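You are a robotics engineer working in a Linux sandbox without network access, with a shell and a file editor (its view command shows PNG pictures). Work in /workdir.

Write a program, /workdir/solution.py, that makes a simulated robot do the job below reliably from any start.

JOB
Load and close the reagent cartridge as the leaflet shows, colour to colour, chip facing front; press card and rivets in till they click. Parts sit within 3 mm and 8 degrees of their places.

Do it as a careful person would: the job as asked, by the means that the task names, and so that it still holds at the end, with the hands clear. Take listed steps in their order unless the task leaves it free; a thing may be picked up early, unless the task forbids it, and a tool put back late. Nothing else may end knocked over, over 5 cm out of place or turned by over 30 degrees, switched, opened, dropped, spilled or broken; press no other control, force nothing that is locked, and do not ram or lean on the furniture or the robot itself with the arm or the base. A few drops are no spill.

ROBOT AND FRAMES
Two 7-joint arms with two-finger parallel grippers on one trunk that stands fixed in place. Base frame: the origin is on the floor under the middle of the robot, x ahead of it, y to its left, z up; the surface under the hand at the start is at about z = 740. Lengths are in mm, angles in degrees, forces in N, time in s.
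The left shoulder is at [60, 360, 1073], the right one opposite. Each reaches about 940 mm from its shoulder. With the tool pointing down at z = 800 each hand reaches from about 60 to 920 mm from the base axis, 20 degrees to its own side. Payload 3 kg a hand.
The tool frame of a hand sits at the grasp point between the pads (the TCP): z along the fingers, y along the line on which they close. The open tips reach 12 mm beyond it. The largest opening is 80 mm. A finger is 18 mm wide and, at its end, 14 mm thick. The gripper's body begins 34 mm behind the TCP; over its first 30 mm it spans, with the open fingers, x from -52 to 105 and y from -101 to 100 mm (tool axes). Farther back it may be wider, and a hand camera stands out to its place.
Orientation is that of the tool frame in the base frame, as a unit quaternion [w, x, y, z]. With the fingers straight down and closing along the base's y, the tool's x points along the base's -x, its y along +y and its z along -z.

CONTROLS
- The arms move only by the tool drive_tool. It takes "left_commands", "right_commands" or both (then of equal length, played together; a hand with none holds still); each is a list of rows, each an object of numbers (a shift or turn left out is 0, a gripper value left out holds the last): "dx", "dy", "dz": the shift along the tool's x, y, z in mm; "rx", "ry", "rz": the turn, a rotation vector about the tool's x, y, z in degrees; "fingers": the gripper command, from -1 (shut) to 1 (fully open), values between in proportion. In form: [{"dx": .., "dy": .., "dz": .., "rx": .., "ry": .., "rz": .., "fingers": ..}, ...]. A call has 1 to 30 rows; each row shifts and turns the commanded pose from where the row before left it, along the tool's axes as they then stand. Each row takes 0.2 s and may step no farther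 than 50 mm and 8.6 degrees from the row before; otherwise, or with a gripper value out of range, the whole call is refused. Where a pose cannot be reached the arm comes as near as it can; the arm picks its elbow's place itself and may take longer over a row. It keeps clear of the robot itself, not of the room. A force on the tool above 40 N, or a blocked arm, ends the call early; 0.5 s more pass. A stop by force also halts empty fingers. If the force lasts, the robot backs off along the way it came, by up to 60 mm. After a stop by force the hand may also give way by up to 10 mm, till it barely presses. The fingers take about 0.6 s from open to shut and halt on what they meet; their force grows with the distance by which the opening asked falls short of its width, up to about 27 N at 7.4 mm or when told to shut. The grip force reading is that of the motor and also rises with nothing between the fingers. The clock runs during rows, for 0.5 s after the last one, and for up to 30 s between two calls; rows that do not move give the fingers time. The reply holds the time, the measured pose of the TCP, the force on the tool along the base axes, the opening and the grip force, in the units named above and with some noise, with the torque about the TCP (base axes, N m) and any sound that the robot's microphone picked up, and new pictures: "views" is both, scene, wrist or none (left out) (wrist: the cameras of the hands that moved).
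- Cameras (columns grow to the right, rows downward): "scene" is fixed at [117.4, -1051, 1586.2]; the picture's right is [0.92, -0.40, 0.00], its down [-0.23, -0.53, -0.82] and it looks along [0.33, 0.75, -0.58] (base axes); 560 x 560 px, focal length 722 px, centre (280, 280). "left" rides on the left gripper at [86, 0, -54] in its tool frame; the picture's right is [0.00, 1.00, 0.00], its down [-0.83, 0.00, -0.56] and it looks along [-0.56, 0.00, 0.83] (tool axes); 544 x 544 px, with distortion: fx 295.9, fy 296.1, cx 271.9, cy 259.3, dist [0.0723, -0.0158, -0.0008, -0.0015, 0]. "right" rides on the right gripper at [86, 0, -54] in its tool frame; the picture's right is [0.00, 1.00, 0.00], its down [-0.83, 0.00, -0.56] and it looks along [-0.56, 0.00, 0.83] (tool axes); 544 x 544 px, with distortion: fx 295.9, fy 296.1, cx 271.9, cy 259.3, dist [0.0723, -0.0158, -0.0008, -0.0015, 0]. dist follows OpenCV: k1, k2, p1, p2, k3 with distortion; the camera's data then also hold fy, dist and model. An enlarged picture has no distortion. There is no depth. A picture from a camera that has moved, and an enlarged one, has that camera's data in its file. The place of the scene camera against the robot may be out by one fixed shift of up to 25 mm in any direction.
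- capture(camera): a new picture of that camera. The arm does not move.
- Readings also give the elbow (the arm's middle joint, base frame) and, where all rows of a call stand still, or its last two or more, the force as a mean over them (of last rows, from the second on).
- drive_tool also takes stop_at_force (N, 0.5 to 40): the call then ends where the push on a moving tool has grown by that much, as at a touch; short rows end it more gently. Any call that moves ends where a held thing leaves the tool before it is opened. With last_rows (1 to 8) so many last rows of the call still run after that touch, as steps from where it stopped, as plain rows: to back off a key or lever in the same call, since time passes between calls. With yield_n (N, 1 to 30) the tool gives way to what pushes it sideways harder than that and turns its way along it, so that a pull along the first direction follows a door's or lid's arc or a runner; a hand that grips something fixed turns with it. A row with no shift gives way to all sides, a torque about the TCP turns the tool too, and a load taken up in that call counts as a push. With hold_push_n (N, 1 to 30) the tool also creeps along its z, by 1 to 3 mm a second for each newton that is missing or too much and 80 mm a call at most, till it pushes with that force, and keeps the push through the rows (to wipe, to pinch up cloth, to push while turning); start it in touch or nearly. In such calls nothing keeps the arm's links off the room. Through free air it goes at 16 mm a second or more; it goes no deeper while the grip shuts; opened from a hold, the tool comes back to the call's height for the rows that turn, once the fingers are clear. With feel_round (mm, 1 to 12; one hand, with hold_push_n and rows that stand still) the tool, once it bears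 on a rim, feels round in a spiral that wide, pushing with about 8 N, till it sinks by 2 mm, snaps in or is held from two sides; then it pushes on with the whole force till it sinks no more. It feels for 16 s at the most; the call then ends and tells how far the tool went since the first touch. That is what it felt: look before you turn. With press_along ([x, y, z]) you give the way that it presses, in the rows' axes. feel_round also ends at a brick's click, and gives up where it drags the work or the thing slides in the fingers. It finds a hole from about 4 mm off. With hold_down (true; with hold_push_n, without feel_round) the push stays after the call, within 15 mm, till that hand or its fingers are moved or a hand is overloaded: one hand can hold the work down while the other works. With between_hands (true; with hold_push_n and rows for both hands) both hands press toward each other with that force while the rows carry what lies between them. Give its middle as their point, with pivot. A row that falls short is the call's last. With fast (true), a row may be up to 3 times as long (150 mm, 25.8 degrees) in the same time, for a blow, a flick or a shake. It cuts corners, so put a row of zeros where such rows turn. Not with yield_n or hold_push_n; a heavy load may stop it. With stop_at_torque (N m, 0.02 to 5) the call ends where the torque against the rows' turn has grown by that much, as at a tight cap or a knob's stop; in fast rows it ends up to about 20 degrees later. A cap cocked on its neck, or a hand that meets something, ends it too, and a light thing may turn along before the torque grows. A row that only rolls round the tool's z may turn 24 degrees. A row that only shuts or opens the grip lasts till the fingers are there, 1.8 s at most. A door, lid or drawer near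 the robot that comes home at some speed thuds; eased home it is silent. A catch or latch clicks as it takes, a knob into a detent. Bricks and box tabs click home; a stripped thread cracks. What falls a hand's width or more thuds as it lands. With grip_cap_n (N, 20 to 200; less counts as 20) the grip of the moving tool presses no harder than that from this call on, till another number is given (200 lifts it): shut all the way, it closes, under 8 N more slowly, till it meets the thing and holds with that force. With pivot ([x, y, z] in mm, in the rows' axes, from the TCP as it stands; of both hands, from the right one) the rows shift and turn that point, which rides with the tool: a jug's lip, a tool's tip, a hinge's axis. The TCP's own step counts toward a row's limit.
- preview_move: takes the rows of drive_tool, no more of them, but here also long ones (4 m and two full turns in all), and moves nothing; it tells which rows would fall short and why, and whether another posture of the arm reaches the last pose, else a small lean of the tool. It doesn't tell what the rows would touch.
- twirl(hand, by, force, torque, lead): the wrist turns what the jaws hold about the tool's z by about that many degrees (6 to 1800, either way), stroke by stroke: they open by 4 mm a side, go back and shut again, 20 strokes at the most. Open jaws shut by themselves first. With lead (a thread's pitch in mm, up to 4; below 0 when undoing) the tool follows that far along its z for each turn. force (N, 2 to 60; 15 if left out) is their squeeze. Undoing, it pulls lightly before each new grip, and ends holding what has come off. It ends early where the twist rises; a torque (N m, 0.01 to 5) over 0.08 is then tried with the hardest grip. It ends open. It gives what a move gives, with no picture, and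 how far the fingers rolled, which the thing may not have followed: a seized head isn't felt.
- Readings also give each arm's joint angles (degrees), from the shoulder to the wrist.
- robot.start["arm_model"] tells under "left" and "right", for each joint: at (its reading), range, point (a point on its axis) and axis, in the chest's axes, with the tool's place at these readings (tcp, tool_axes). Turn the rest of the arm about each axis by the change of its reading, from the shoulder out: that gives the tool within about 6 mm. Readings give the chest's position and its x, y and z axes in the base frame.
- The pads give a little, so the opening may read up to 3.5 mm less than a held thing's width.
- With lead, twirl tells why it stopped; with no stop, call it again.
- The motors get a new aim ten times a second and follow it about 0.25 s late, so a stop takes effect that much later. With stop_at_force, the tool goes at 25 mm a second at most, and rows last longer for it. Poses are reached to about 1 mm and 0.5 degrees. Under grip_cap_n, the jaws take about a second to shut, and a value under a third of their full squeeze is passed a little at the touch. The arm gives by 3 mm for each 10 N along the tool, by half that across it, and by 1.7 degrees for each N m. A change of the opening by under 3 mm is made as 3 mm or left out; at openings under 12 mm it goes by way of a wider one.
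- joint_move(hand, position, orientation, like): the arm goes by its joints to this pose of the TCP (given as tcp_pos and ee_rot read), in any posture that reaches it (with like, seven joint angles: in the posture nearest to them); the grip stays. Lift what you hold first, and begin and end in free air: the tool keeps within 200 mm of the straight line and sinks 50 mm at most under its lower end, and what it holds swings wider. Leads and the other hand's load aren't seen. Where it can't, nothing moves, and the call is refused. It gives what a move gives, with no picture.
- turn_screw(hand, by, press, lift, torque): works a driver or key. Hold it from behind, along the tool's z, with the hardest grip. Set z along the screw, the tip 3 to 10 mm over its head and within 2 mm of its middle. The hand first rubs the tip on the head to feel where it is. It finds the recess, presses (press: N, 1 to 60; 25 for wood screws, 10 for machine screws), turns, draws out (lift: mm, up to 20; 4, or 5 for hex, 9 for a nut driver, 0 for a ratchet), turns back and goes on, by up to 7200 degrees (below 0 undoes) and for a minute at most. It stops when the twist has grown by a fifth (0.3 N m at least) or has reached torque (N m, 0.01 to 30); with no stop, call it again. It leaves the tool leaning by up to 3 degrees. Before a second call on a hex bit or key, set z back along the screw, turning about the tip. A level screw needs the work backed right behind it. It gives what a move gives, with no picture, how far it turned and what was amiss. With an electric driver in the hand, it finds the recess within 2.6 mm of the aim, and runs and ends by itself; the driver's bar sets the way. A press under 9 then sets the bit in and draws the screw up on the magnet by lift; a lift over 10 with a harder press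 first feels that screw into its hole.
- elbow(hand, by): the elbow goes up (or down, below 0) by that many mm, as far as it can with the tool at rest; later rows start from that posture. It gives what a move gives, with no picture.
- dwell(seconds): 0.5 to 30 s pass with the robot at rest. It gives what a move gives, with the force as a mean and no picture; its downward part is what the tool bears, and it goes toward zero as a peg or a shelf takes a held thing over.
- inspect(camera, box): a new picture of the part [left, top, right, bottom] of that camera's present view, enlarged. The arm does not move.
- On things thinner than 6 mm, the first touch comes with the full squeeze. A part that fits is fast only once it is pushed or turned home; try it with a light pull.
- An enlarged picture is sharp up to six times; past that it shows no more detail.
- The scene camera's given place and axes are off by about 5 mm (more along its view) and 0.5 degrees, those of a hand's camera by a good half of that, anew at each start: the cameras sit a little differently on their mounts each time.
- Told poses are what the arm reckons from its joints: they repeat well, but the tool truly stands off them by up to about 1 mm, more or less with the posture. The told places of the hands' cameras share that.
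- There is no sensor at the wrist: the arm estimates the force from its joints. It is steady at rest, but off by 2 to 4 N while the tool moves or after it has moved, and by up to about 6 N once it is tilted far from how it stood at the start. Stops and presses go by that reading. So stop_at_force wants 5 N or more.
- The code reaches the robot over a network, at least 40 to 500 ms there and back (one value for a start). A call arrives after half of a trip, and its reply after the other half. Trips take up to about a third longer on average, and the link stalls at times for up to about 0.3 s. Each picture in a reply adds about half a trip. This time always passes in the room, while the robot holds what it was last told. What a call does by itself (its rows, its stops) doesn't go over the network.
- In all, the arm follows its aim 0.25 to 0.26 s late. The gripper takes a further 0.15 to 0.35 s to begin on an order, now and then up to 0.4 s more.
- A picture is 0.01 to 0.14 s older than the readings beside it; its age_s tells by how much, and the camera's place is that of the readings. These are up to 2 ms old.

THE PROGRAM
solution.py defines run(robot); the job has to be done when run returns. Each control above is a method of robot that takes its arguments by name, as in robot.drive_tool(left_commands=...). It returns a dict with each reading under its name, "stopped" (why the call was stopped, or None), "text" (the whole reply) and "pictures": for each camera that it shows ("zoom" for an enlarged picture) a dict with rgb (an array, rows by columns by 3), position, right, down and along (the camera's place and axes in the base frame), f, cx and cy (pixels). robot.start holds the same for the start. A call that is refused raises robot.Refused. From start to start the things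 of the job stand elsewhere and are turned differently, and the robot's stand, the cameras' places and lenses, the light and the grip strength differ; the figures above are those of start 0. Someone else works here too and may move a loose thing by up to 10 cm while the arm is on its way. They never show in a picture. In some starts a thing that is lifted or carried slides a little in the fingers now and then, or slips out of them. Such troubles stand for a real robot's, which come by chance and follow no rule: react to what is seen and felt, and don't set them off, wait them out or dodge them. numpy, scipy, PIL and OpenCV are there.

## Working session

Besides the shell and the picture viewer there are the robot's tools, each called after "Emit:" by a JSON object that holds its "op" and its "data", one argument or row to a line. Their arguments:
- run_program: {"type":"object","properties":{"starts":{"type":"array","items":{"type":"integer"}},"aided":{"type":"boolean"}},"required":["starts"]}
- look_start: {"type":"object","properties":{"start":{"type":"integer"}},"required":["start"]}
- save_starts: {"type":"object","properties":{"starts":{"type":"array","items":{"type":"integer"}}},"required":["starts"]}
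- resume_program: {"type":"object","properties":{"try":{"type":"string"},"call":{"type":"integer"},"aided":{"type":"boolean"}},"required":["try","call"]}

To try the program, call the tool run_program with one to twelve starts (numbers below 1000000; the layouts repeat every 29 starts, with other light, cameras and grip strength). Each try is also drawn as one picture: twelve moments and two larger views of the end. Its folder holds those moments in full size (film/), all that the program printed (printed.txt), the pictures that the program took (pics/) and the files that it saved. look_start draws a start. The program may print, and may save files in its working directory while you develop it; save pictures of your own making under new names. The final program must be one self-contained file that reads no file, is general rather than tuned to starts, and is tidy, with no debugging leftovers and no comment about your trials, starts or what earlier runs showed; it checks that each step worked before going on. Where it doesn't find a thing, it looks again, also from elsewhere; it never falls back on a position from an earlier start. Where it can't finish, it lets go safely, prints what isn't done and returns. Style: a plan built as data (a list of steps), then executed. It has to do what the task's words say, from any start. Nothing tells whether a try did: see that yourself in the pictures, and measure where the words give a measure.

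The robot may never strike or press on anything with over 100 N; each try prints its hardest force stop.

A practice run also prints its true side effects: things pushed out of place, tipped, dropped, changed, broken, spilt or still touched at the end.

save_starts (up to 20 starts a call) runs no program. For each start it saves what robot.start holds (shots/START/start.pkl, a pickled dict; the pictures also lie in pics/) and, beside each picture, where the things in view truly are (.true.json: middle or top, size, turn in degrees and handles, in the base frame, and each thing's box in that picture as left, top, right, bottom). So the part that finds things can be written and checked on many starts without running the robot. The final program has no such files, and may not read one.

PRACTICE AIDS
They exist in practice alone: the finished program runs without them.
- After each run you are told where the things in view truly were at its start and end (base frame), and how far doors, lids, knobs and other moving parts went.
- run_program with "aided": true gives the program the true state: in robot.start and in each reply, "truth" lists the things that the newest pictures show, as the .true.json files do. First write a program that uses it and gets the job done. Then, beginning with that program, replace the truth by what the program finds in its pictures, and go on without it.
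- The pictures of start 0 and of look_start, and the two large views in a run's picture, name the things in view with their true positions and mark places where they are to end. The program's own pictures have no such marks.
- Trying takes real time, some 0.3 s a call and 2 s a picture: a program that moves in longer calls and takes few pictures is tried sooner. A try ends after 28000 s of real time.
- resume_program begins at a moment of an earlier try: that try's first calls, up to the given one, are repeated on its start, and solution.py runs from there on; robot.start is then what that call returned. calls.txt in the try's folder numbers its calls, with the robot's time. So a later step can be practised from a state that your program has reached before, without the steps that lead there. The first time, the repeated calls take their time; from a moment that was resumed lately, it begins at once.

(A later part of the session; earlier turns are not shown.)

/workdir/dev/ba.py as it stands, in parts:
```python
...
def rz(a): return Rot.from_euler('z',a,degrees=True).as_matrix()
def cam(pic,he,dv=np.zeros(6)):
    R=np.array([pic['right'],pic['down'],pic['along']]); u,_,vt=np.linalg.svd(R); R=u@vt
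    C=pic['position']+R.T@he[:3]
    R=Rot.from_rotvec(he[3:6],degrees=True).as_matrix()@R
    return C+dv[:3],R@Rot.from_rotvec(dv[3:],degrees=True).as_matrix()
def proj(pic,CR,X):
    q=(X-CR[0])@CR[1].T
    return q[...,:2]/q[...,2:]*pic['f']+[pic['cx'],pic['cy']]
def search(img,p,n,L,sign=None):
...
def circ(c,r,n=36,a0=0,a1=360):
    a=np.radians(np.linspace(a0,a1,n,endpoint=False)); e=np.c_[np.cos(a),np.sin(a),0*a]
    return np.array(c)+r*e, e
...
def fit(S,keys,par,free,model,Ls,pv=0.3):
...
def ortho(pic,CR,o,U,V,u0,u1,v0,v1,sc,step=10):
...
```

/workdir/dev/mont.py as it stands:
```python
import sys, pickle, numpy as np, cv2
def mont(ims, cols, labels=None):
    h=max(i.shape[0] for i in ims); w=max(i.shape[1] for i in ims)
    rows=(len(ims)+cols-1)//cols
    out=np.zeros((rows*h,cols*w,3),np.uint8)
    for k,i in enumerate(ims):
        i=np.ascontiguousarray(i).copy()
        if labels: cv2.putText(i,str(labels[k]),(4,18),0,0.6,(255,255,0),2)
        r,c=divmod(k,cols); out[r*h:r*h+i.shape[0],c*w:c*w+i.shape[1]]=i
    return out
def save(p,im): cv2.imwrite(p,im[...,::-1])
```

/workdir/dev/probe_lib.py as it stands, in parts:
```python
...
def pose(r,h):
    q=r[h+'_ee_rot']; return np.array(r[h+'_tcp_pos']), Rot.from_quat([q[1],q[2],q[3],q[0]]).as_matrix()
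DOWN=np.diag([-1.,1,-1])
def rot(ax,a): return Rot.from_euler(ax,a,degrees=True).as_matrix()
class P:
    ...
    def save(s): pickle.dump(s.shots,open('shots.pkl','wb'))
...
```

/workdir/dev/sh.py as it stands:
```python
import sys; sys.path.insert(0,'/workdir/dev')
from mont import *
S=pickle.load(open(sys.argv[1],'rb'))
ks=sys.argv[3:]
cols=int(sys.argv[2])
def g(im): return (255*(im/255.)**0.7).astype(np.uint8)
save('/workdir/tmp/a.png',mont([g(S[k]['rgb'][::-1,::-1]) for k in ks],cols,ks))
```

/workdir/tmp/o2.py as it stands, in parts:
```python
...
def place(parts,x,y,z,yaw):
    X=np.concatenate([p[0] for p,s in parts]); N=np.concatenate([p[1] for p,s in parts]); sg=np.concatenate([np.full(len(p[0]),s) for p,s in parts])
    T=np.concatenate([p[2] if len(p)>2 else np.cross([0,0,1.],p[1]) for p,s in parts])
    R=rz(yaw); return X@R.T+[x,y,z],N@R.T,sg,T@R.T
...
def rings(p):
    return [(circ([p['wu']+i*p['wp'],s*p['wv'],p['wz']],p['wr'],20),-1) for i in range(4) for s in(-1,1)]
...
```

View /workdir/tmp/a.png

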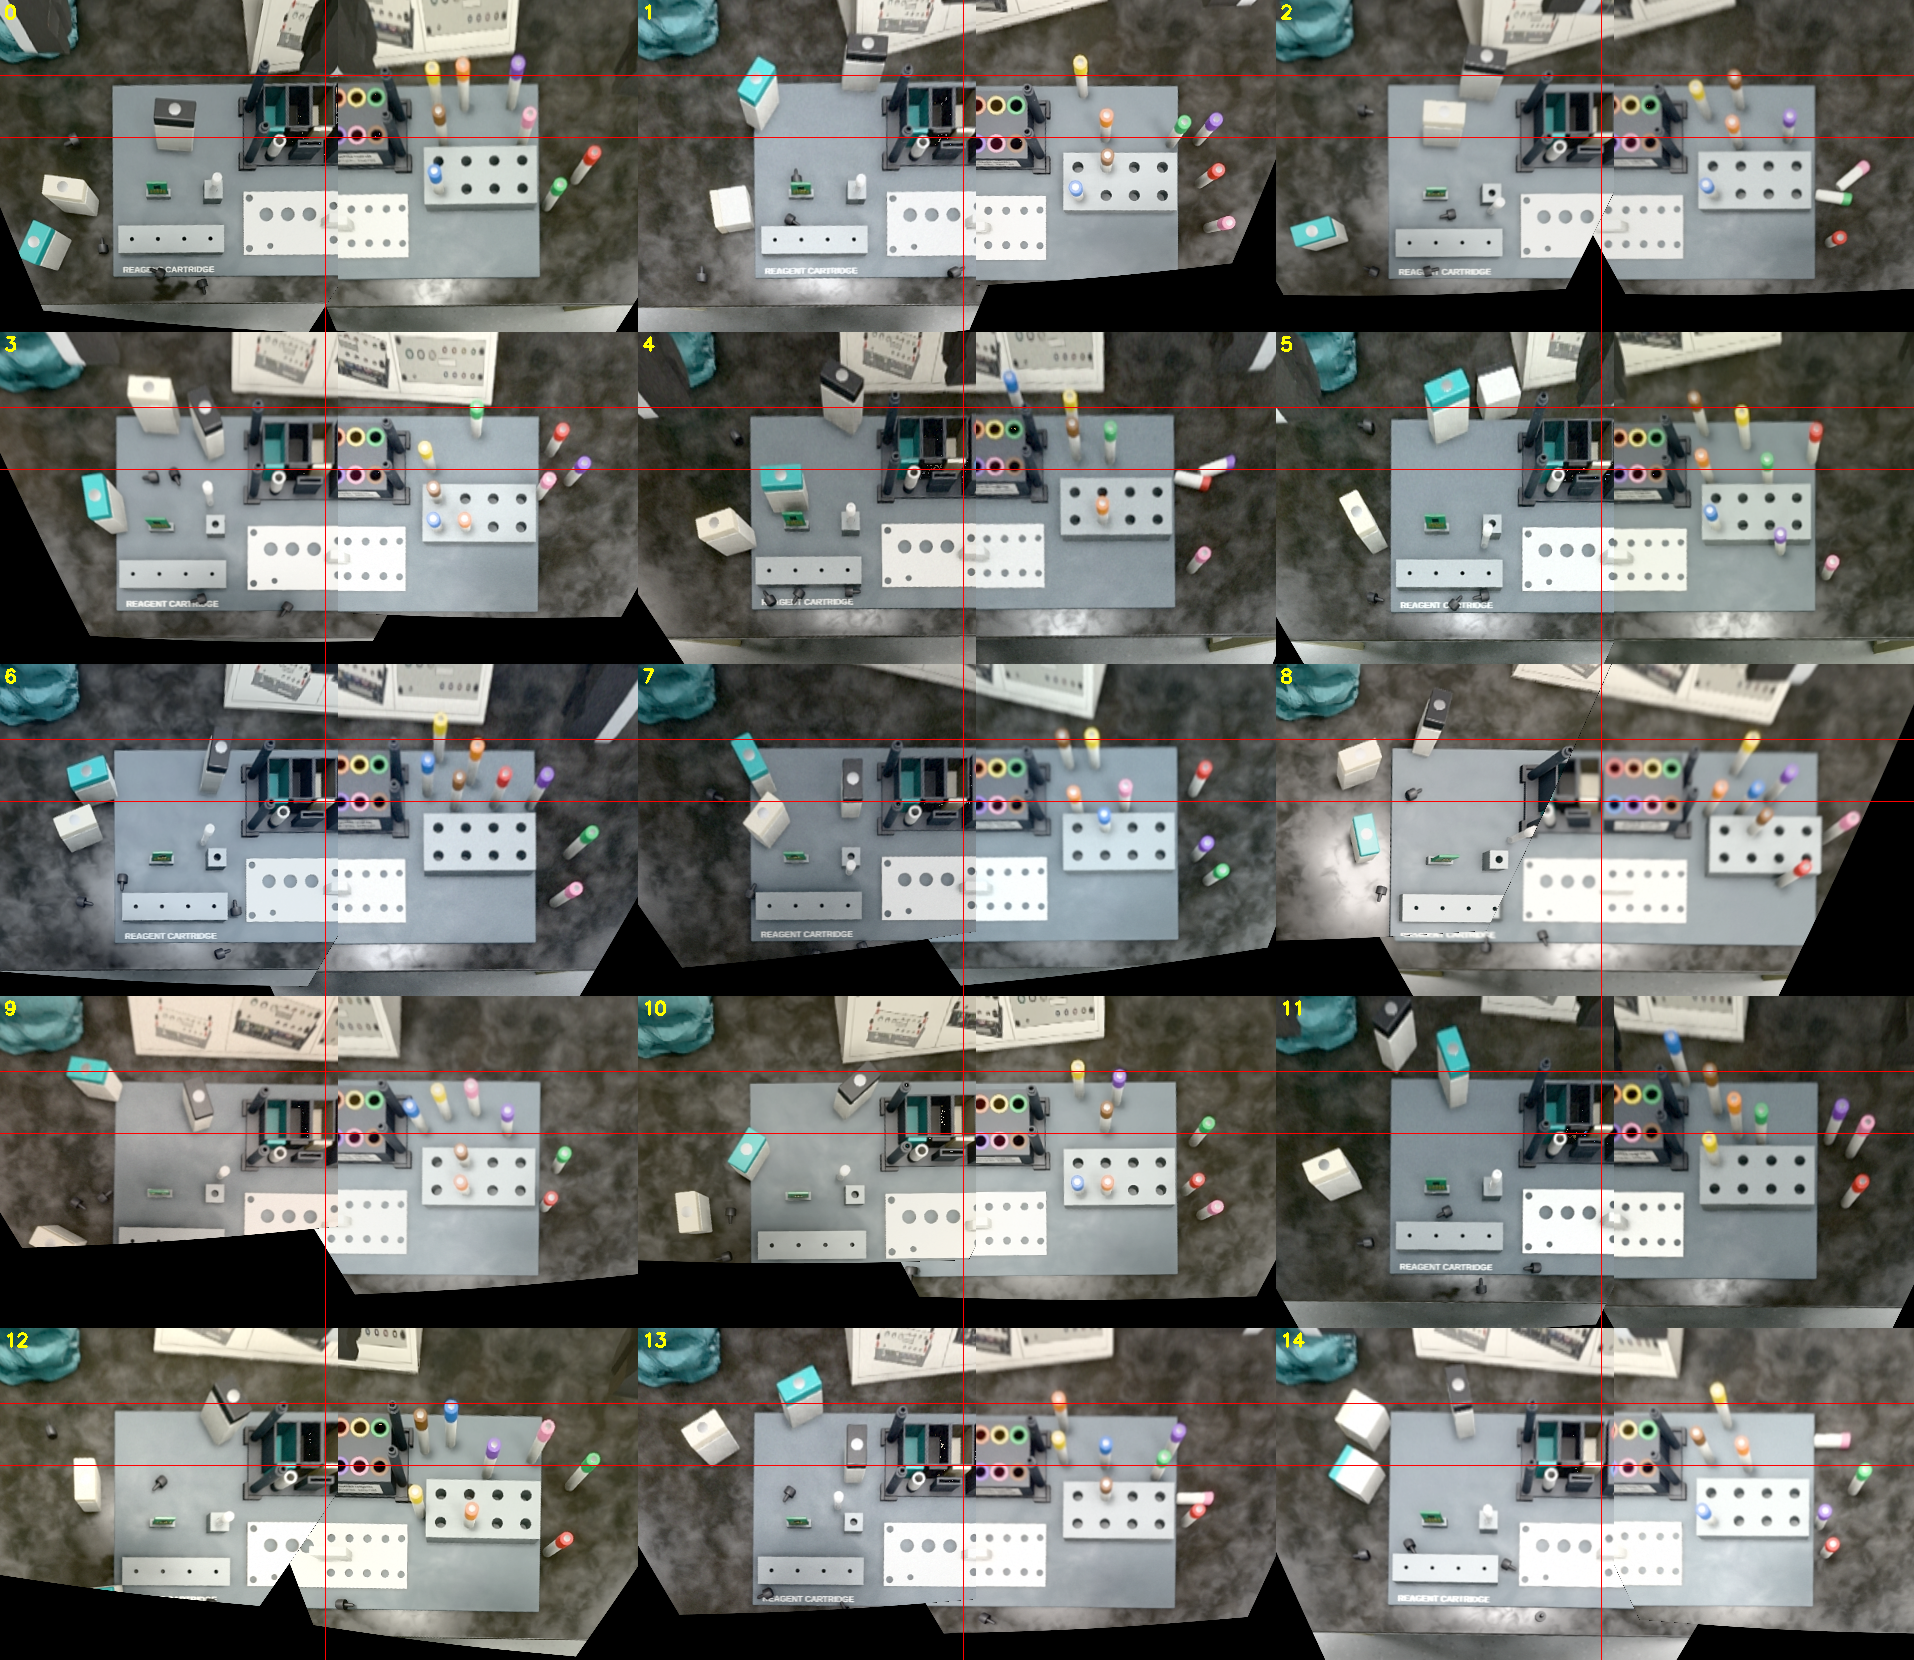

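View /workdir/tmp/b.png

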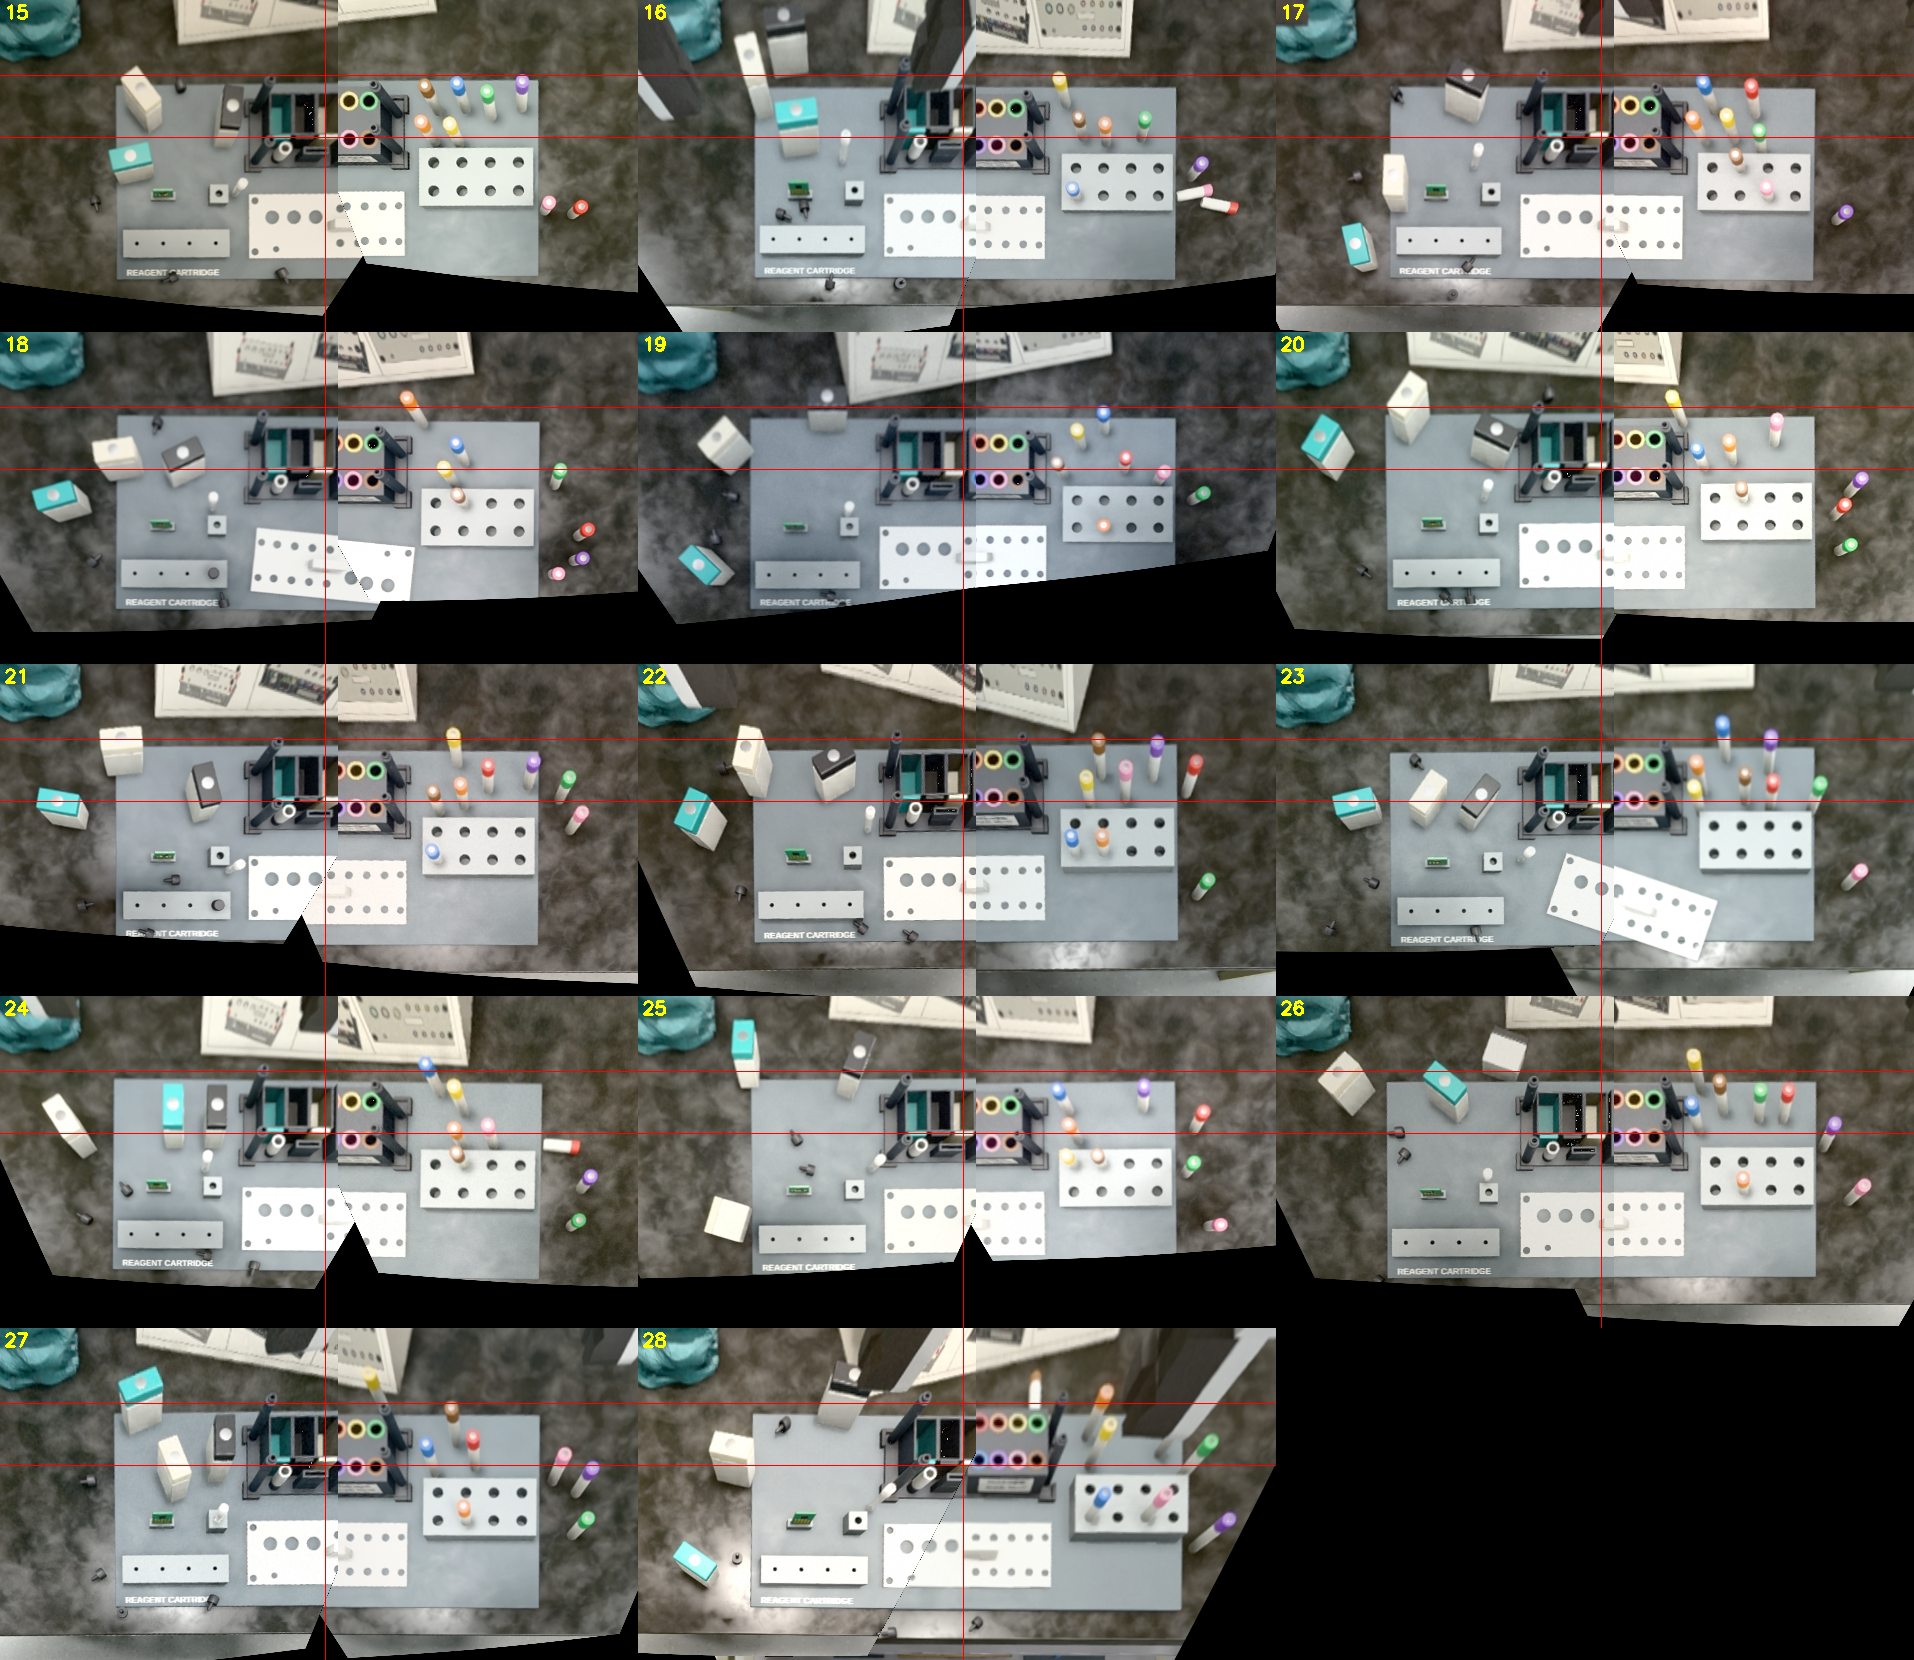

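```bash
cd /workdir
cp dev/probe_lib.py solution.py; cat >> solution.py <<'E'
def run(robot):
    p=P(robot); h='right'
    def show(tag,r,T=None):
        p.r=r; t,R=pose(r,h); print(tag,r['clock'],t if T is None else np.round(t-T,1),r[h+'_ee_rot'],r[h+'_force'],r['stopped'])
    def rel(d,still=0,n=1,**kw):
        R=pose(p.r,h)[1]; d=R.T@np.array(d,float)/n
        return robot.drive_tool(right_commands=[dict(dx=d[0],dy=d[1],dz=d[2])]*n+[{}]*still,**kw)
    T=np.array([640,-140,900.]); R=rot('z',-80)@DOWN
    q=Rot.from_matrix(R).as_quat()[[3,0,1,2]].tolist()
    r=robot.joint_move(hand=h,position=T.tolist(),orientation=q); show('jm',r,T); print(r['text'][:1200]); print(r.keys())
    for i in range(3): show('dwell',robot.dwell(seconds=1),T)
    for i in range(2): show('zero',rel([0,0,0]),T)
    for i in range(4): show('corr',rel(T-pose(p.r,h)[0],1),T)
    for d in ([.2,0,0],[.2,0,0],[.2,0,0],[-.2,0,0],[-.2,0,0],[-.2,0,0],[0,.2,0],[0,.2,0],[0,-.2,0],[0,-.2,0]): show(str(d),rel(d),T)
    for i in range(5): show('down3',rel([0,0,-3],0,2),T)
    show('up',rel([0,0,15],0,2),T)
    show('down15 saf',rel([0,0,-15],0,6,stop_at_force=6),T)
    show('dwell',robot.dwell(seconds=1),T)
    show('up',rel([0,0,15],0,2),T)
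    for dd in ([40,0,0],[0,40,0],[-40,-40,0]):
        T=T+dd; show('far',rel(T-pose(p.r,h)[0],0,2),T); show('dwell',robot.dwell(seconds=.5),T); show('corr',rel(T-pose(p.r,h)[0],0),T); show('corr',rel(T-pose(p.r,h)[0],0),T)
    r=robot.preview_move(right_commands=[dict(dy=400)]); print(r.keys(),r['text'])
    r=robot.preview_move(right_commands=[dict(dz=40)]); print(r['text'])
    T=np.array([600,-400,950.]); R=rot('z',70)@rot('y',-60)@DOWN
    q=Rot.from_matrix(R).as_quat()[[3,0,1,2]].tolist()
    try:
        r=robot.joint_move(hand=h,position=T.tolist(),orientation=q); show('jm',r,T); print(r['right_joint angles'])
        for i in range(3): show('down20',rel([0,0,-20],0,2),T); print(p.r['right_joint angles'])
        r=robot.joint_move(hand=h,position=T.tolist(),orientation=q,like=[-40,30,10,110,-90,60,0]); show('jm',r,T); print(r['right_joint angles'])
        for i in range(3): show('down20',rel([0,0,-20],0,2),T); print(p.r['right_joint angles'])
    except robot.Refused as e: print('refused',e)
E
```

```text
(no output)
```

Emit:
{"op": "run_program", "data": {
  "starts": [0],
  "aided": true
}}

```text
start 0: the program ran to its end; ended at 71 s after 51 calls; force stops 0; side effects: none; picture: runs/006_start0/film.png
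truly, at the start (base frame, mm): red reagent vial middle [669.0, -470.0, 767.0], turned 48.0 degrees; orange reagent vial middle [765.0, -281.0, 775.0], turned 89.0 degrees; yellow reagent vial middle [757.0, -241.0, 775.0], turned -107.0 degrees; green reagent vial middle [622.0, -427.0, 767.0], turned 28.0 degrees; blue reagent vial middle [619.0, -256.0, 777.0], turned -85.0 degrees; purple reagent vial middle [773.0, -355.0, 775.0], turned -177.0 degrees; pink reagent vial middle [706.0, -376.0, 775.0], turned 171.0 degrees; brown reagent vial middle [701.0, -254.0, 775.0], turned -88.0 degrees; teal buffer tank middle [475.0, 349.0, 767.0], turned 70.0 degrees; black buffer tank middle [666.0, 170.0, 775.0], turned 180.0 degrees; cream buffer tank middle [555.0, 316.0, 767.0], turned -3.0 degrees; white pooled library tube middle [586.0, 105.0, 772.0], turned -85.0 degrees; cartridge cover middle [556.0, -79.0, 760.0], turned -85.0 degrees; green chip card middle [578.0, 189.0, 766.0], turned -85.0 degrees; push rivet middle [491.0, 273.0, 748.0], turned 101.0 degrees; push rivet middle [653.0, 337.0, 749.0], turned 31.0 degrees
truly, at the end (base frame, mm): red reagent vial middle [669.0, -470.0, 767.0], turned 48.0 degrees; orange reagent vial middle [765.0, -281.0, 775.0], turned 89.0 degrees; yellow reagent vial middle [757.0, -241.0, 775.0], turned -107.0 degrees; green reagent vial middle [622.0, -427.0, 767.0], turned 28.0 degrees; blue reagent vial middle [619.0, -256.0, 777.0], turned -85.0 degrees; purple reagent vial middle [773.0, -355.0, 775.0], turned -177.0 degrees; pink reagent vial middle [706.0, -376.0, 775.0], turned 171.0 degrees; brown reagent vial middle [701.0, -254.0, 775.0], turned -88.0 degrees; teal buffer tank middle [475.0, 349.0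, 767.0], turned 70.0 degrees; black buffer tank middle [666.0, 170.0, 775.0], turned 180.0 degrees; cream buffer tank middle [555.0, 316.0, 767.0], turned -3.0 degrees; white pooled library tube middle [586.0, 105.0, 772.0], turned -85.0 degrees; cartridge cover middle [556.0, -79.0, 760.0], turned -85.0 degrees; green chip card middle [578.0, 189.0, 766.0], turned -85.0 degrees; push rivet middle [491.0, 273.0, 748.0], turned 101.0 degrees; push rivet middle [653.0, 337.0, 749.0], turned 31.0 degrees
 0.2 -0.1] [0.0, 0.642, 0.767, 0.0] [0.5, -1.5, -0.8] None
down15 saf 34.5 [  0.2   0.1 -15.8] [0.0, 0.642, 0.767, 0.0] [-1.1, -2.2, 0.7] None
dwell 36.3 [  0.1   0.2 -15.6] [0.0, 0.642, 0.767, 0.0] [-1.2, -2.1, 0.7] None
up 37.5 [-0.3  0.2 -0.1] [0.0, 0.642, 0.767, 0.0] [-0.6, -2.1, -0.2] None
far 38.7 [-0.3 -0.3 -0.2] [-0.001, 0.642, 0.767, -0.001] [-0.1, -0.6, -1.0] None
dwell 40.0 [ 0.2 -0.6 -0.4] [0.0, 0.642, 0.767, 0.0] [0.2, -1.5, -0.9] None
corr 41.1 [ 0.8  0.1 -0.2] [0.0, 0.642, 0.767, 0.0] [-0.3, -2.5, -1.3] None
corr 42.1 [-0.2  0.5  0.7] [0.0, 0.642, 0.767, 0.0] [0.4, -3.0, -1.2] None
far 43.3 [ 0.2 -0.6 -0.4] [0.001, 0.642, 0.767, -0.001] [0.4, -3.1, 0.2] None
dwell 44.6 [ 0.2 -0.7 -0.1] [0.0, 0.642, 0.767, 0.0] [0.6, -3.3, 0.4] None
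corr 45.7 [-0.5  0.7 -0.4] [0.0, 0.642, 0.767, 0.0] [0.6, -3.1, 0.4] None
corr 46.7 [ 0.2 -0.6 -0.4] [0.0, 0.642, 0.767, 0.0] [-0.5, -2.0, 0.3] None
far 47.9 [-0.2  0.7  0.1] [0.0, 0.642, 0.767, 0.001] [-0.3, -1.3, 0.0] None
dwell 49.1 [-0.3  0.3  0.1] [0.0, 0.642, 0.767, 0.0] [-0.2, -1.3, 0.3] None
corr 50.1 [-0.3  0.3  0.1] [0.0, 0.642, 0.767, 0.0] [0.0, -1.2, 0.2] None
corr 51.1 [ 0.8 -0.3  0.2] [0.0, 0.642, 0.767, 0.0] [-0.5, -1.9, 0.4] None
dict_keys(['stopped', 'text', 'right hand would fall short', 'truth', 'pictures']) right hand would fall short: row 1 (row 1: the arm is stretched; short by 212.0 mm and 0.0 degrees; no clear posture reaches the last pose from here)
every row is in reach
jm 56.3 [ 0.2 -0.3 -0.2] [0.411, -0.496, 0.709, 0.287] [1.4, -5.5, 0.2] None
[81.9, -76.6, -99.2, 132.1, -24.9, 37.1, -76.2]
down20 57.5 [ -0.1   0.2 -20.2] [0.411, -0.495, 0.709, 0.288] [3.0, -3.8, 2.0] None
[82.8, -77.4, -101.6, 131.9, -25.8, 36.0, -77.5]
down20 58.7 [ -0.2   0.1 -40.3] [0.411, -0.495, 0.709, 0.288] [1.6, -4.2, 1.2] None
[83.6, -78.3, -104.0, 131.4, -26.6, 35.0, -78.8]
down20 59.9 [ -0.1   0.  -59.9] [0.411, -0.496, 0.709, 0.287] [0.4, -4.2, 2.1] None
[84.5, -79.3, -106.2, 130.8, -27.4, 34.0, -80.2]
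jm 67.1 [ 0.   0.2 -0.1] [0.409, -0.496, 0.71, 0.288] [1.7, -3.6, -0.2] None
[-98.5, 80.2, 81.2, 131.6, -30.5, 38.8, -72.2]
down20 68.3 [  0.    0.1 -19.8] [0.409, -0.495, 0.71, 0.288] [1.1, -5.3, 1.1] None
[-97.8, 81.0, 78.9, 131.3, -31.3, 37.7, -73.6]
down20 69.5 [ -0.4   0.6 -40.3] [0.409, -0.495, 0.71, 0.288] [2.7, -5.7, 1.3] None
[-97.1, 81.8, 76.6, 130.9, -32.1, 36.7, -74.9]
down20 70.7 [ -0.1   0.  -60.6] [0.409, -0.495, 0.71, 0.288] [1.7, -4.4, 0.7] None
[-96.3, 82.7, 74.3, 130.2, -32.8, 35.7, -76.4]
```

```bash
cd /workdir; cat $(ls -d runs/* | tail -1)/printed.txt | grep -v "^left_" | head -64
```

```text
jm 2.9 [0.6 0.5 0.2] [0.001, 0.642, 0.767, -0.001] [-0.4, -3.7, -0.8] None
clock: 2.9
right_tcp_pos: [640.6, -139.5, 900.2]
right_ee_rot: [0.001, 0.642, 0.767, -0.001]
right_force: [-0.4, -3.7, -0.8]
right_wrist_torque: [0.06, -0.1, -0.18]
right_grip_width: 79.9
right_gripper_force: 0.1
right_joint angles: [71.0, 40.3, -55.9, 108.9, 41.5, 53.8, 74.9]
right_elbow: [203.0, -156.1, 1283.9]
chest position: [-0.2, 0.0, 1073.1]
chest axes: [[1.0, 0.0001, 0.0], [-0.0001, 1.0, 0.0], [0.0, 0.0, 1.0]]
dict_keys(['stopped', 'text', 'clock', 'left_tcp_pos', 'left_ee_rot', 'left_force', 'left_wrist_torque', 'left_grip_width', 'left_gripper_force', 'left_joint angles', 'left_elbow', 'right_tcp_pos', 'right_ee_rot', 'right_force', 'right_wrist_torque', 'right_grip_width', 'right_gripper_force', 'right_joint angles', 'right_elbow', 'chest position', 'chest axes', 'truth', 'pictures'])
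dwell 4.7 [0.6 0.2 0.3] [0.0, 0.642, 0.767, 0.0] [-0.2, -3.6, -0.9] None
dwell 6.5 [0.6 0.2 0.3] [0.0, 0.642, 0.767, 0.0] [-0.2, -3.8, -0.9] None
dwell 8.4 [0.6 0.2 0.3] [0.0, 0.642, 0.767, 0.0] [-0.2, -3.6, -0.8] None
zero 9.4 [0.6 0.2 0.3] [0.0, 0.642, 0.767, 0.0] [-0.2, -3.6, -0.8] None
zero 10.4 [0.6 0.2 0.3] [0.0, 0.642, 0.767, 0.0] [-0.1, -3.8, -0.7] None
corr 11.6 [-0.3 -0.1  0. ] [0.0, 0.642, 0.767, 0.0] [0.6, -2.8, 0.2] None
corr 12.8 [-0.3 -0.1  0. ] [0.0, 0.642, 0.767, 0.0] [0.5, -2.9, 0.2] None
corr 14.0 [-0.3 -0.1  0. ] [0.0, 0.642, 0.767, 0.0] [0.5, -2.9, 0.2] None
corr 15.2 [-0.3 -0.1  0. ] [0.0, 0.642, 0.767, 0.0] [0.6, -2.8, 0.3] None
[0.2, 0, 0] 16.3 [ 0.8 -0.7 -0.2] [0.0, 0.642, 0.767, 0.0] [0.9, -2.3, 1.0] None
[0.2, 0, 0] 17.3 [0.9 0.5 0.1] [0.0, 0.642, 0.767, 0.0] [0.3, -2.8, 0.5] None
[0.2, 0, 0] 18.3 [0.9 0.4 0. ] [0.0, 0.642, 0.767, 0.0] [0.3, -2.9, 0.7] None
[-0.2, 0, 0] 19.3 [0.9 0.4 0.1] [0.0, 0.642, 0.767, 0.0] [0.4, -3.0, 0.5] None
[-0.2, 0, 0] 20.3 [0.9 0.4 0.1] [0.0, 0.642, 0.767, 0.0] [0.3, -3.0, 0.5] None
[-0.2, 0, 0] 21.3 [0.9 0.4 0. ] [0.0, 0.642, 0.767, 0.0] [0.4, -2.9, 0.5] None
[0, 0.2, 0] 22.3 [0.9 0.4 0. ] [0.0, 0.642, 0.767, 0.0] [0.5, -2.8, 0.6] None
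[0, 0.2, 0] 23.3 [0.9 0.4 0.1] [0.0, 0.642, 0.767, 0.0] [0.5, -2.7, 0.5] None
[0, -0.2, 0] 24.3 [0.9 0.4 0.1] [0.0, 0.642, 0.767, 0.0] [0.3, -2.8, 0.4] None
[0, -0.2, 0] 25.3 [0.9 0.4 0. ] [0.0, 0.642, 0.767, 0.0] [0.4, -2.9, 0.5] None
down3 26.5 [ 0.7  0.  -2.8] [0.0, 0.642, 0.767, 0.0] [0.0, -3.4, -0.3] None
down3 27.7 [ 0.4  0.  -6.6] [0.0, 0.642, 0.767, 0.0] [0.1, -2.6, 0.6] None
down3 28.9 [ 0.3  0.  -9.2] [0.0, 0.642, 0.767, 0.0] [-0.5, -2.1, 0.8] None
down3 30.1 [  0.4   0.4 -13. ] [0.0, 0.642, 0.767, 0.0] [1.0, -1.2, 1.2] None
down3 31.3 [  0.3   0.4 -15.5] [0.0, 0.642, 0.767, 0.0] [0.9, -1.0, 1.8] None
up 32.5 [ 0.4  0.2 -0.1] [0.0, 0.642, 0.767, 0.0] [0.5, -1.5, -0.8] None
down15 saf 34.5 [  0.2   0.1 -15.8] [0.0, 0.642, 0.767, 0.0] [-1.1, -2.2, 0.7] None
dwell 36.3 [  0.1   0.2 -15.6] [0.0, 0.642, 0.767, 0.0] [-1.2, -2.1, 0.7] None
up 37.5 [-0.3  0.2 -0.1] [0.0, 0.642, 0.767, 0.0] [-0.6, -2.1, -0.2] None
far 38.7 [-0.3 -0.3 -0.2] [-0.001, 0.642, 0.767, -0.001] [-0.1, -0.6, -1.0] None
dwell 40.0 [ 0.2 -0.6 -0.4] [0.0, 0.642, 0.767, 0.0] [0.2, -1.5, -0.9] None
corr 41.1 [ 0.8  0.1 -0.2] [0.0, 0.642, 0.767, 0.0] [-0.3, -2.5, -1.3] None
corr 42.1 [-0.2  0.5  0.7] [0.0, 0.642, 0.767, 0.0] [0.4, -3.0, -1.2] None
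far 43.3 [ 0.2 -0.6 -0.4] [0.001, 0.642, 0.767, -0.001] [0.4, -3.1, 0.2] None
dwell 44.6 [ 0.2 -0.7 -0.1] [0.0, 0.642, 0.767, 0.0] [0.6, -3.3, 0.4] None
corr 45.7 [-0.5  0.7 -0.4] [0.0, 0.642, 0.767, 0.0] [0.6, -3.1, 0.4] None
corr 46.7 [ 0.2 -0.6 -0.4] [0.0, 0.642, 0.767, 0.0] [-0.5, -2.0, 0.3] None
far 47.9 [-0.2  0.7  0.1] [0.0, 0.642, 0.767, 0.001] [-0.3, -1.3, 0.0] None
dwell 49.1 [-0.3  0.3  0.1] [0.0, 0.642, 0.767, 0.0] [-0.2, -1.3, 0.3] None
corr 50.1 [-0.3  0.3  0.1] [0.0, 0.642, 0.767, 0.0] [0.0, -1.2, 0.2] None
corr 51.1 [ 0.8 -0.3  0.2] [0.0, 0.642, 0.767, 0.0] [-0.5, -1.9, 0.4] None
dict_keys(['stopped', 'text', 'right hand would fall short', 'truth', 'pictures']) right hand would fall short: row 1 (row 1: the arm is stretched; short by 212.0 mm and 0.0 degrees; no clear posture reaches the last pose from here)
every row is in reach
jm 56.3 [ 0.2 -0.3 -0.2] [0.411, -0.496, 0.709, 0.287] [1.4, -5.5, 0.2] None
[81.9, -76.6, -99.2, 132.1, -24.9, 37.1, -76.2]
down20 57.5 [ -0.1   0.2 -20.2] [0.411, -0.495, 0.709, 0.288] [3.0, -3.8, 2.0] None
[82.8, -77.4, -101.6, 131.9, -25.8, 36.0, -77.5]
down20 58.7 [ -0.2   0.1 -40.3] [0.411, -0.495, 0.709, 0.288] [1.6, -4.2, 1.2] None
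[83.6, -78.3, -104.0, 131.4, -26.6, 35.0, -78.8]
down20 59.9 [ -0.1   0.  -59.9] [0.411, -0.496, 0.709, 0.287] [0.4, -4.2, 2.1] None
[84.5, -79.3, -106.2, 130.8, -27.4, 34.0, -80.2]
jm 67.1 [ 0.   0.2 -0.1] [0.409, -0.496, 0.71, 0.288] [1.7, -3.6, -0.2] None
```

```bash
cd /workdir
python3 - <<'E'
import re
s=open('dev/ba.py').read()
s=s.replace("""    return q[...,:2]/q[...,2:]*pic['f']+[pic['cx'],pic['cy']]""","""    x=q[...,0]/q[...,2]; y=q[...,1]/q[...,2]
    if 'dist' in pic:
        k1,k2,p1,p2,_=pic['dist']; r=np.minimum(x*x+y*y,2); f=1+k1*r+k2*r*r
        x,y=x*f+2*p1*x*y+p2*(r+2*x*x),y*f+2*p2*x*y+p1*(r+2*y*y)
    return np.stack([x*pic['f']+pic['cx'],y*pic.get('fy',pic['f'])+pic['cy']],-1)""")
open('dev/ba.py','w').write(s)
E
cat > tmp/o6.py <<'E'
exec(open('tmp/o3.py').read().split("par.update(wi")[0])
par=pickle.load(open('tmp/par2.pkl','rb'))
par.update(ru=-305.,rv=-170.,rw=16.,rr=3.3,rhv=20.,rhu=80.,mu0=-345.,mv0=-215.,mv1=80.)
F=lambda P:(lambda p: place(P(p),p['fx'],p['fy'],748,p['fa']))
m=F(lambda p:[(circ([p['ru']+40*i,p['rv'],p['rw']],p['rr'],20),1) for i in range(4)])
CR=fit(S,['D','E','F','Drack','Erack','Frack'],par,'ru rv rw rr'.split(),m,[2,1.5,1,.5,.3],pv=0)
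R=rz(par['fa']);o=np.array([par['fx'],par['fy'],748])
ims=[ortho(S['E'],CR(par,'E'),o+[0,0,w],R[:,0],R[:,1],-370,-120,-230,-60,3) for w in (0,16)]
# right camera
pl=dict(par); par.update({f'h{i}':0. for i in range(6)}); par.update(qu=183.,qv=-93.,qw=16.,qp=42.,qr=8.6)
def vr(p): return [(circ([p['qu']+p['qp']*i,p['qv']+p['qp']*j,p['qw']],p['qr'],16),1) for i in range(4) for j in range(2) if i+j]+rings(p)
m=F(vr)
fit(S,['I','J','Irack','Jrack'],par,[f'h{i}' for i in range(6)],m,[5,4,3,2],pv=0)
CR=fit(S,['I','J','Irack','Jrack','Jblue','Iblue'],par,[f'h{i}' for i in range(6)]+'qu qv qw qp qr'.split(),m,[3,2,1,.5],pv=0)
ims+=[ortho(S['J'],CR(par,'J'),o+[0,0,w],R[:,0],R[:,1],120,370,-140,30,3) for w in (0,par['qw'])]
par.update(qx=619.,qy=-256.,qz=805.,qq=4.5)
m=lambda p: place([(circ([0,0,0],p['qq'],40),-1)],p['qx'],p['qy'],p['qz'],0)
fit(S,['Iblue','Jblue'],par,'qx qy qz qq'.split(),m,[2,1,.5,.3],pv=0)
par.update(qx=701.,qy=-254.,qz=803.)
fit(S,['Ibrown','Jbrown'],par,'qx qy qz qq'.split(),m,[2,1,.5,.3],pv=0)
c=np.array([par['qx'],par['qy'],748]);cr=CR(par,'Ibrown'); d=c-cr[0]; U=np.cross(d,[0,0,1]);U/=np.linalg.norm(U)
ims.append(ortho(S['Ibrown'],cr,c,U,np.array([0,0,1.]),-20,20,-15,70,6,5))
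par=pl; CR=lambda p,k: cam(S[k],np.array([p[f'h{i}'] for i in range(6)]))
ims.append(ortho(S['H'],CR(par,'H'),np.array([par['cx'],par['cy'],772]),R[:,0],R[:,1],-30,60,-25,25,8,5))
save('tmp/a.png',mont(ims,2))
S3={}
import json
for k in ('002','005'):
    j=json.load(open(f'runs/003_start0/pics/{k}_left.json')); j={a:np.array(b) if isinstance(b,list) else b for a,b in j.items()}; j['rgb']=cv2.imread(f'runs/003_start0/pics/{k}_left.png')[...,::-1]; S3[k]=j
def ray(pic,px):
    C,Rc=cam(pic,np.array([par[f'h{i}'] for i in range(6)]))
    K=np.array([[pic['f'],0,pic['cx']],[0,pic['fy'],pic['cy']],[0,0,1]]); x=cv2.undistortPoints(np.array([[px]],float),K,pic['dist'])[0,0]
    return C,Rc.T@np.r_[x,1]
# leaflet corners read off the upside-down pictures
bl=ray(S3['005'],(543-160,543-443)); br=ray(S3['005'],(543-499,543-389)); tr=ray(S3['005'],(543-481,543-152))
P=[C+d*(741-C[2])/d[2] for C,d in (bl,br)]; print([(R.T@(p-o)).round() for p in P],np.linalg.norm(P[0]-P[1]))
e=(P[1]-P[0])/np.linalg.norm(P[1]-P[0]); C,d=tr; T=C+d*((P[1]-C)@e)/(d@e); print('top',T-P[1],np.linalg.norm(T-P[1]),np.degrees(np.arcsin((T-P[1])[2]/np.linalg.norm(T-P[1]))))
E
python3 tmp/o6.py | grep -v "^{"; python3 dev/sh.py runs/005_start0/shots.pkl 4 back1 f80a f20z f0z; cp tmp/a.png tmp/b.png; python3 tmp/o6.py >/dev/null
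```

```text
n 353 med 0.16 {'ru': -304.99, 'rv': -169.8, 'rw': 16.32, 'rr': 3.18}
n 478 med 0.736 {'h0': -0.01, 'h1': 1.69, 'h2': -0.28, 'h3': 0.12, 'h4': -0.17, 'h5': 0.01}
n 508 med 0.178 {'h0': 1.14, 'h1': 1.09, 'h2': -0.87, 'h3': -0.0, 'h4': -0.02, 'h5': -0.33, 'qu': 181.93, 'qv': -95.91, 'qw': 19.88, 'qp': 42.22, 'qr': 8.23}
n 75 med 0.043 {'qx': 618.82, 'qy': -256.48, 'qz': 805.16, 'qq': 4.47}
n 80 med 0.043 {'qx': 701.4, 'qy': -254.72, 'qz': 803.13, 'qq': 4.46}
[array([-115.,  106.,   -7.]), array([306., 143.,  -7.])] 422.85611805911606
top [148.66938791  27.35305296 263.22741218] 303.5448021831061 60.13235694217825
```

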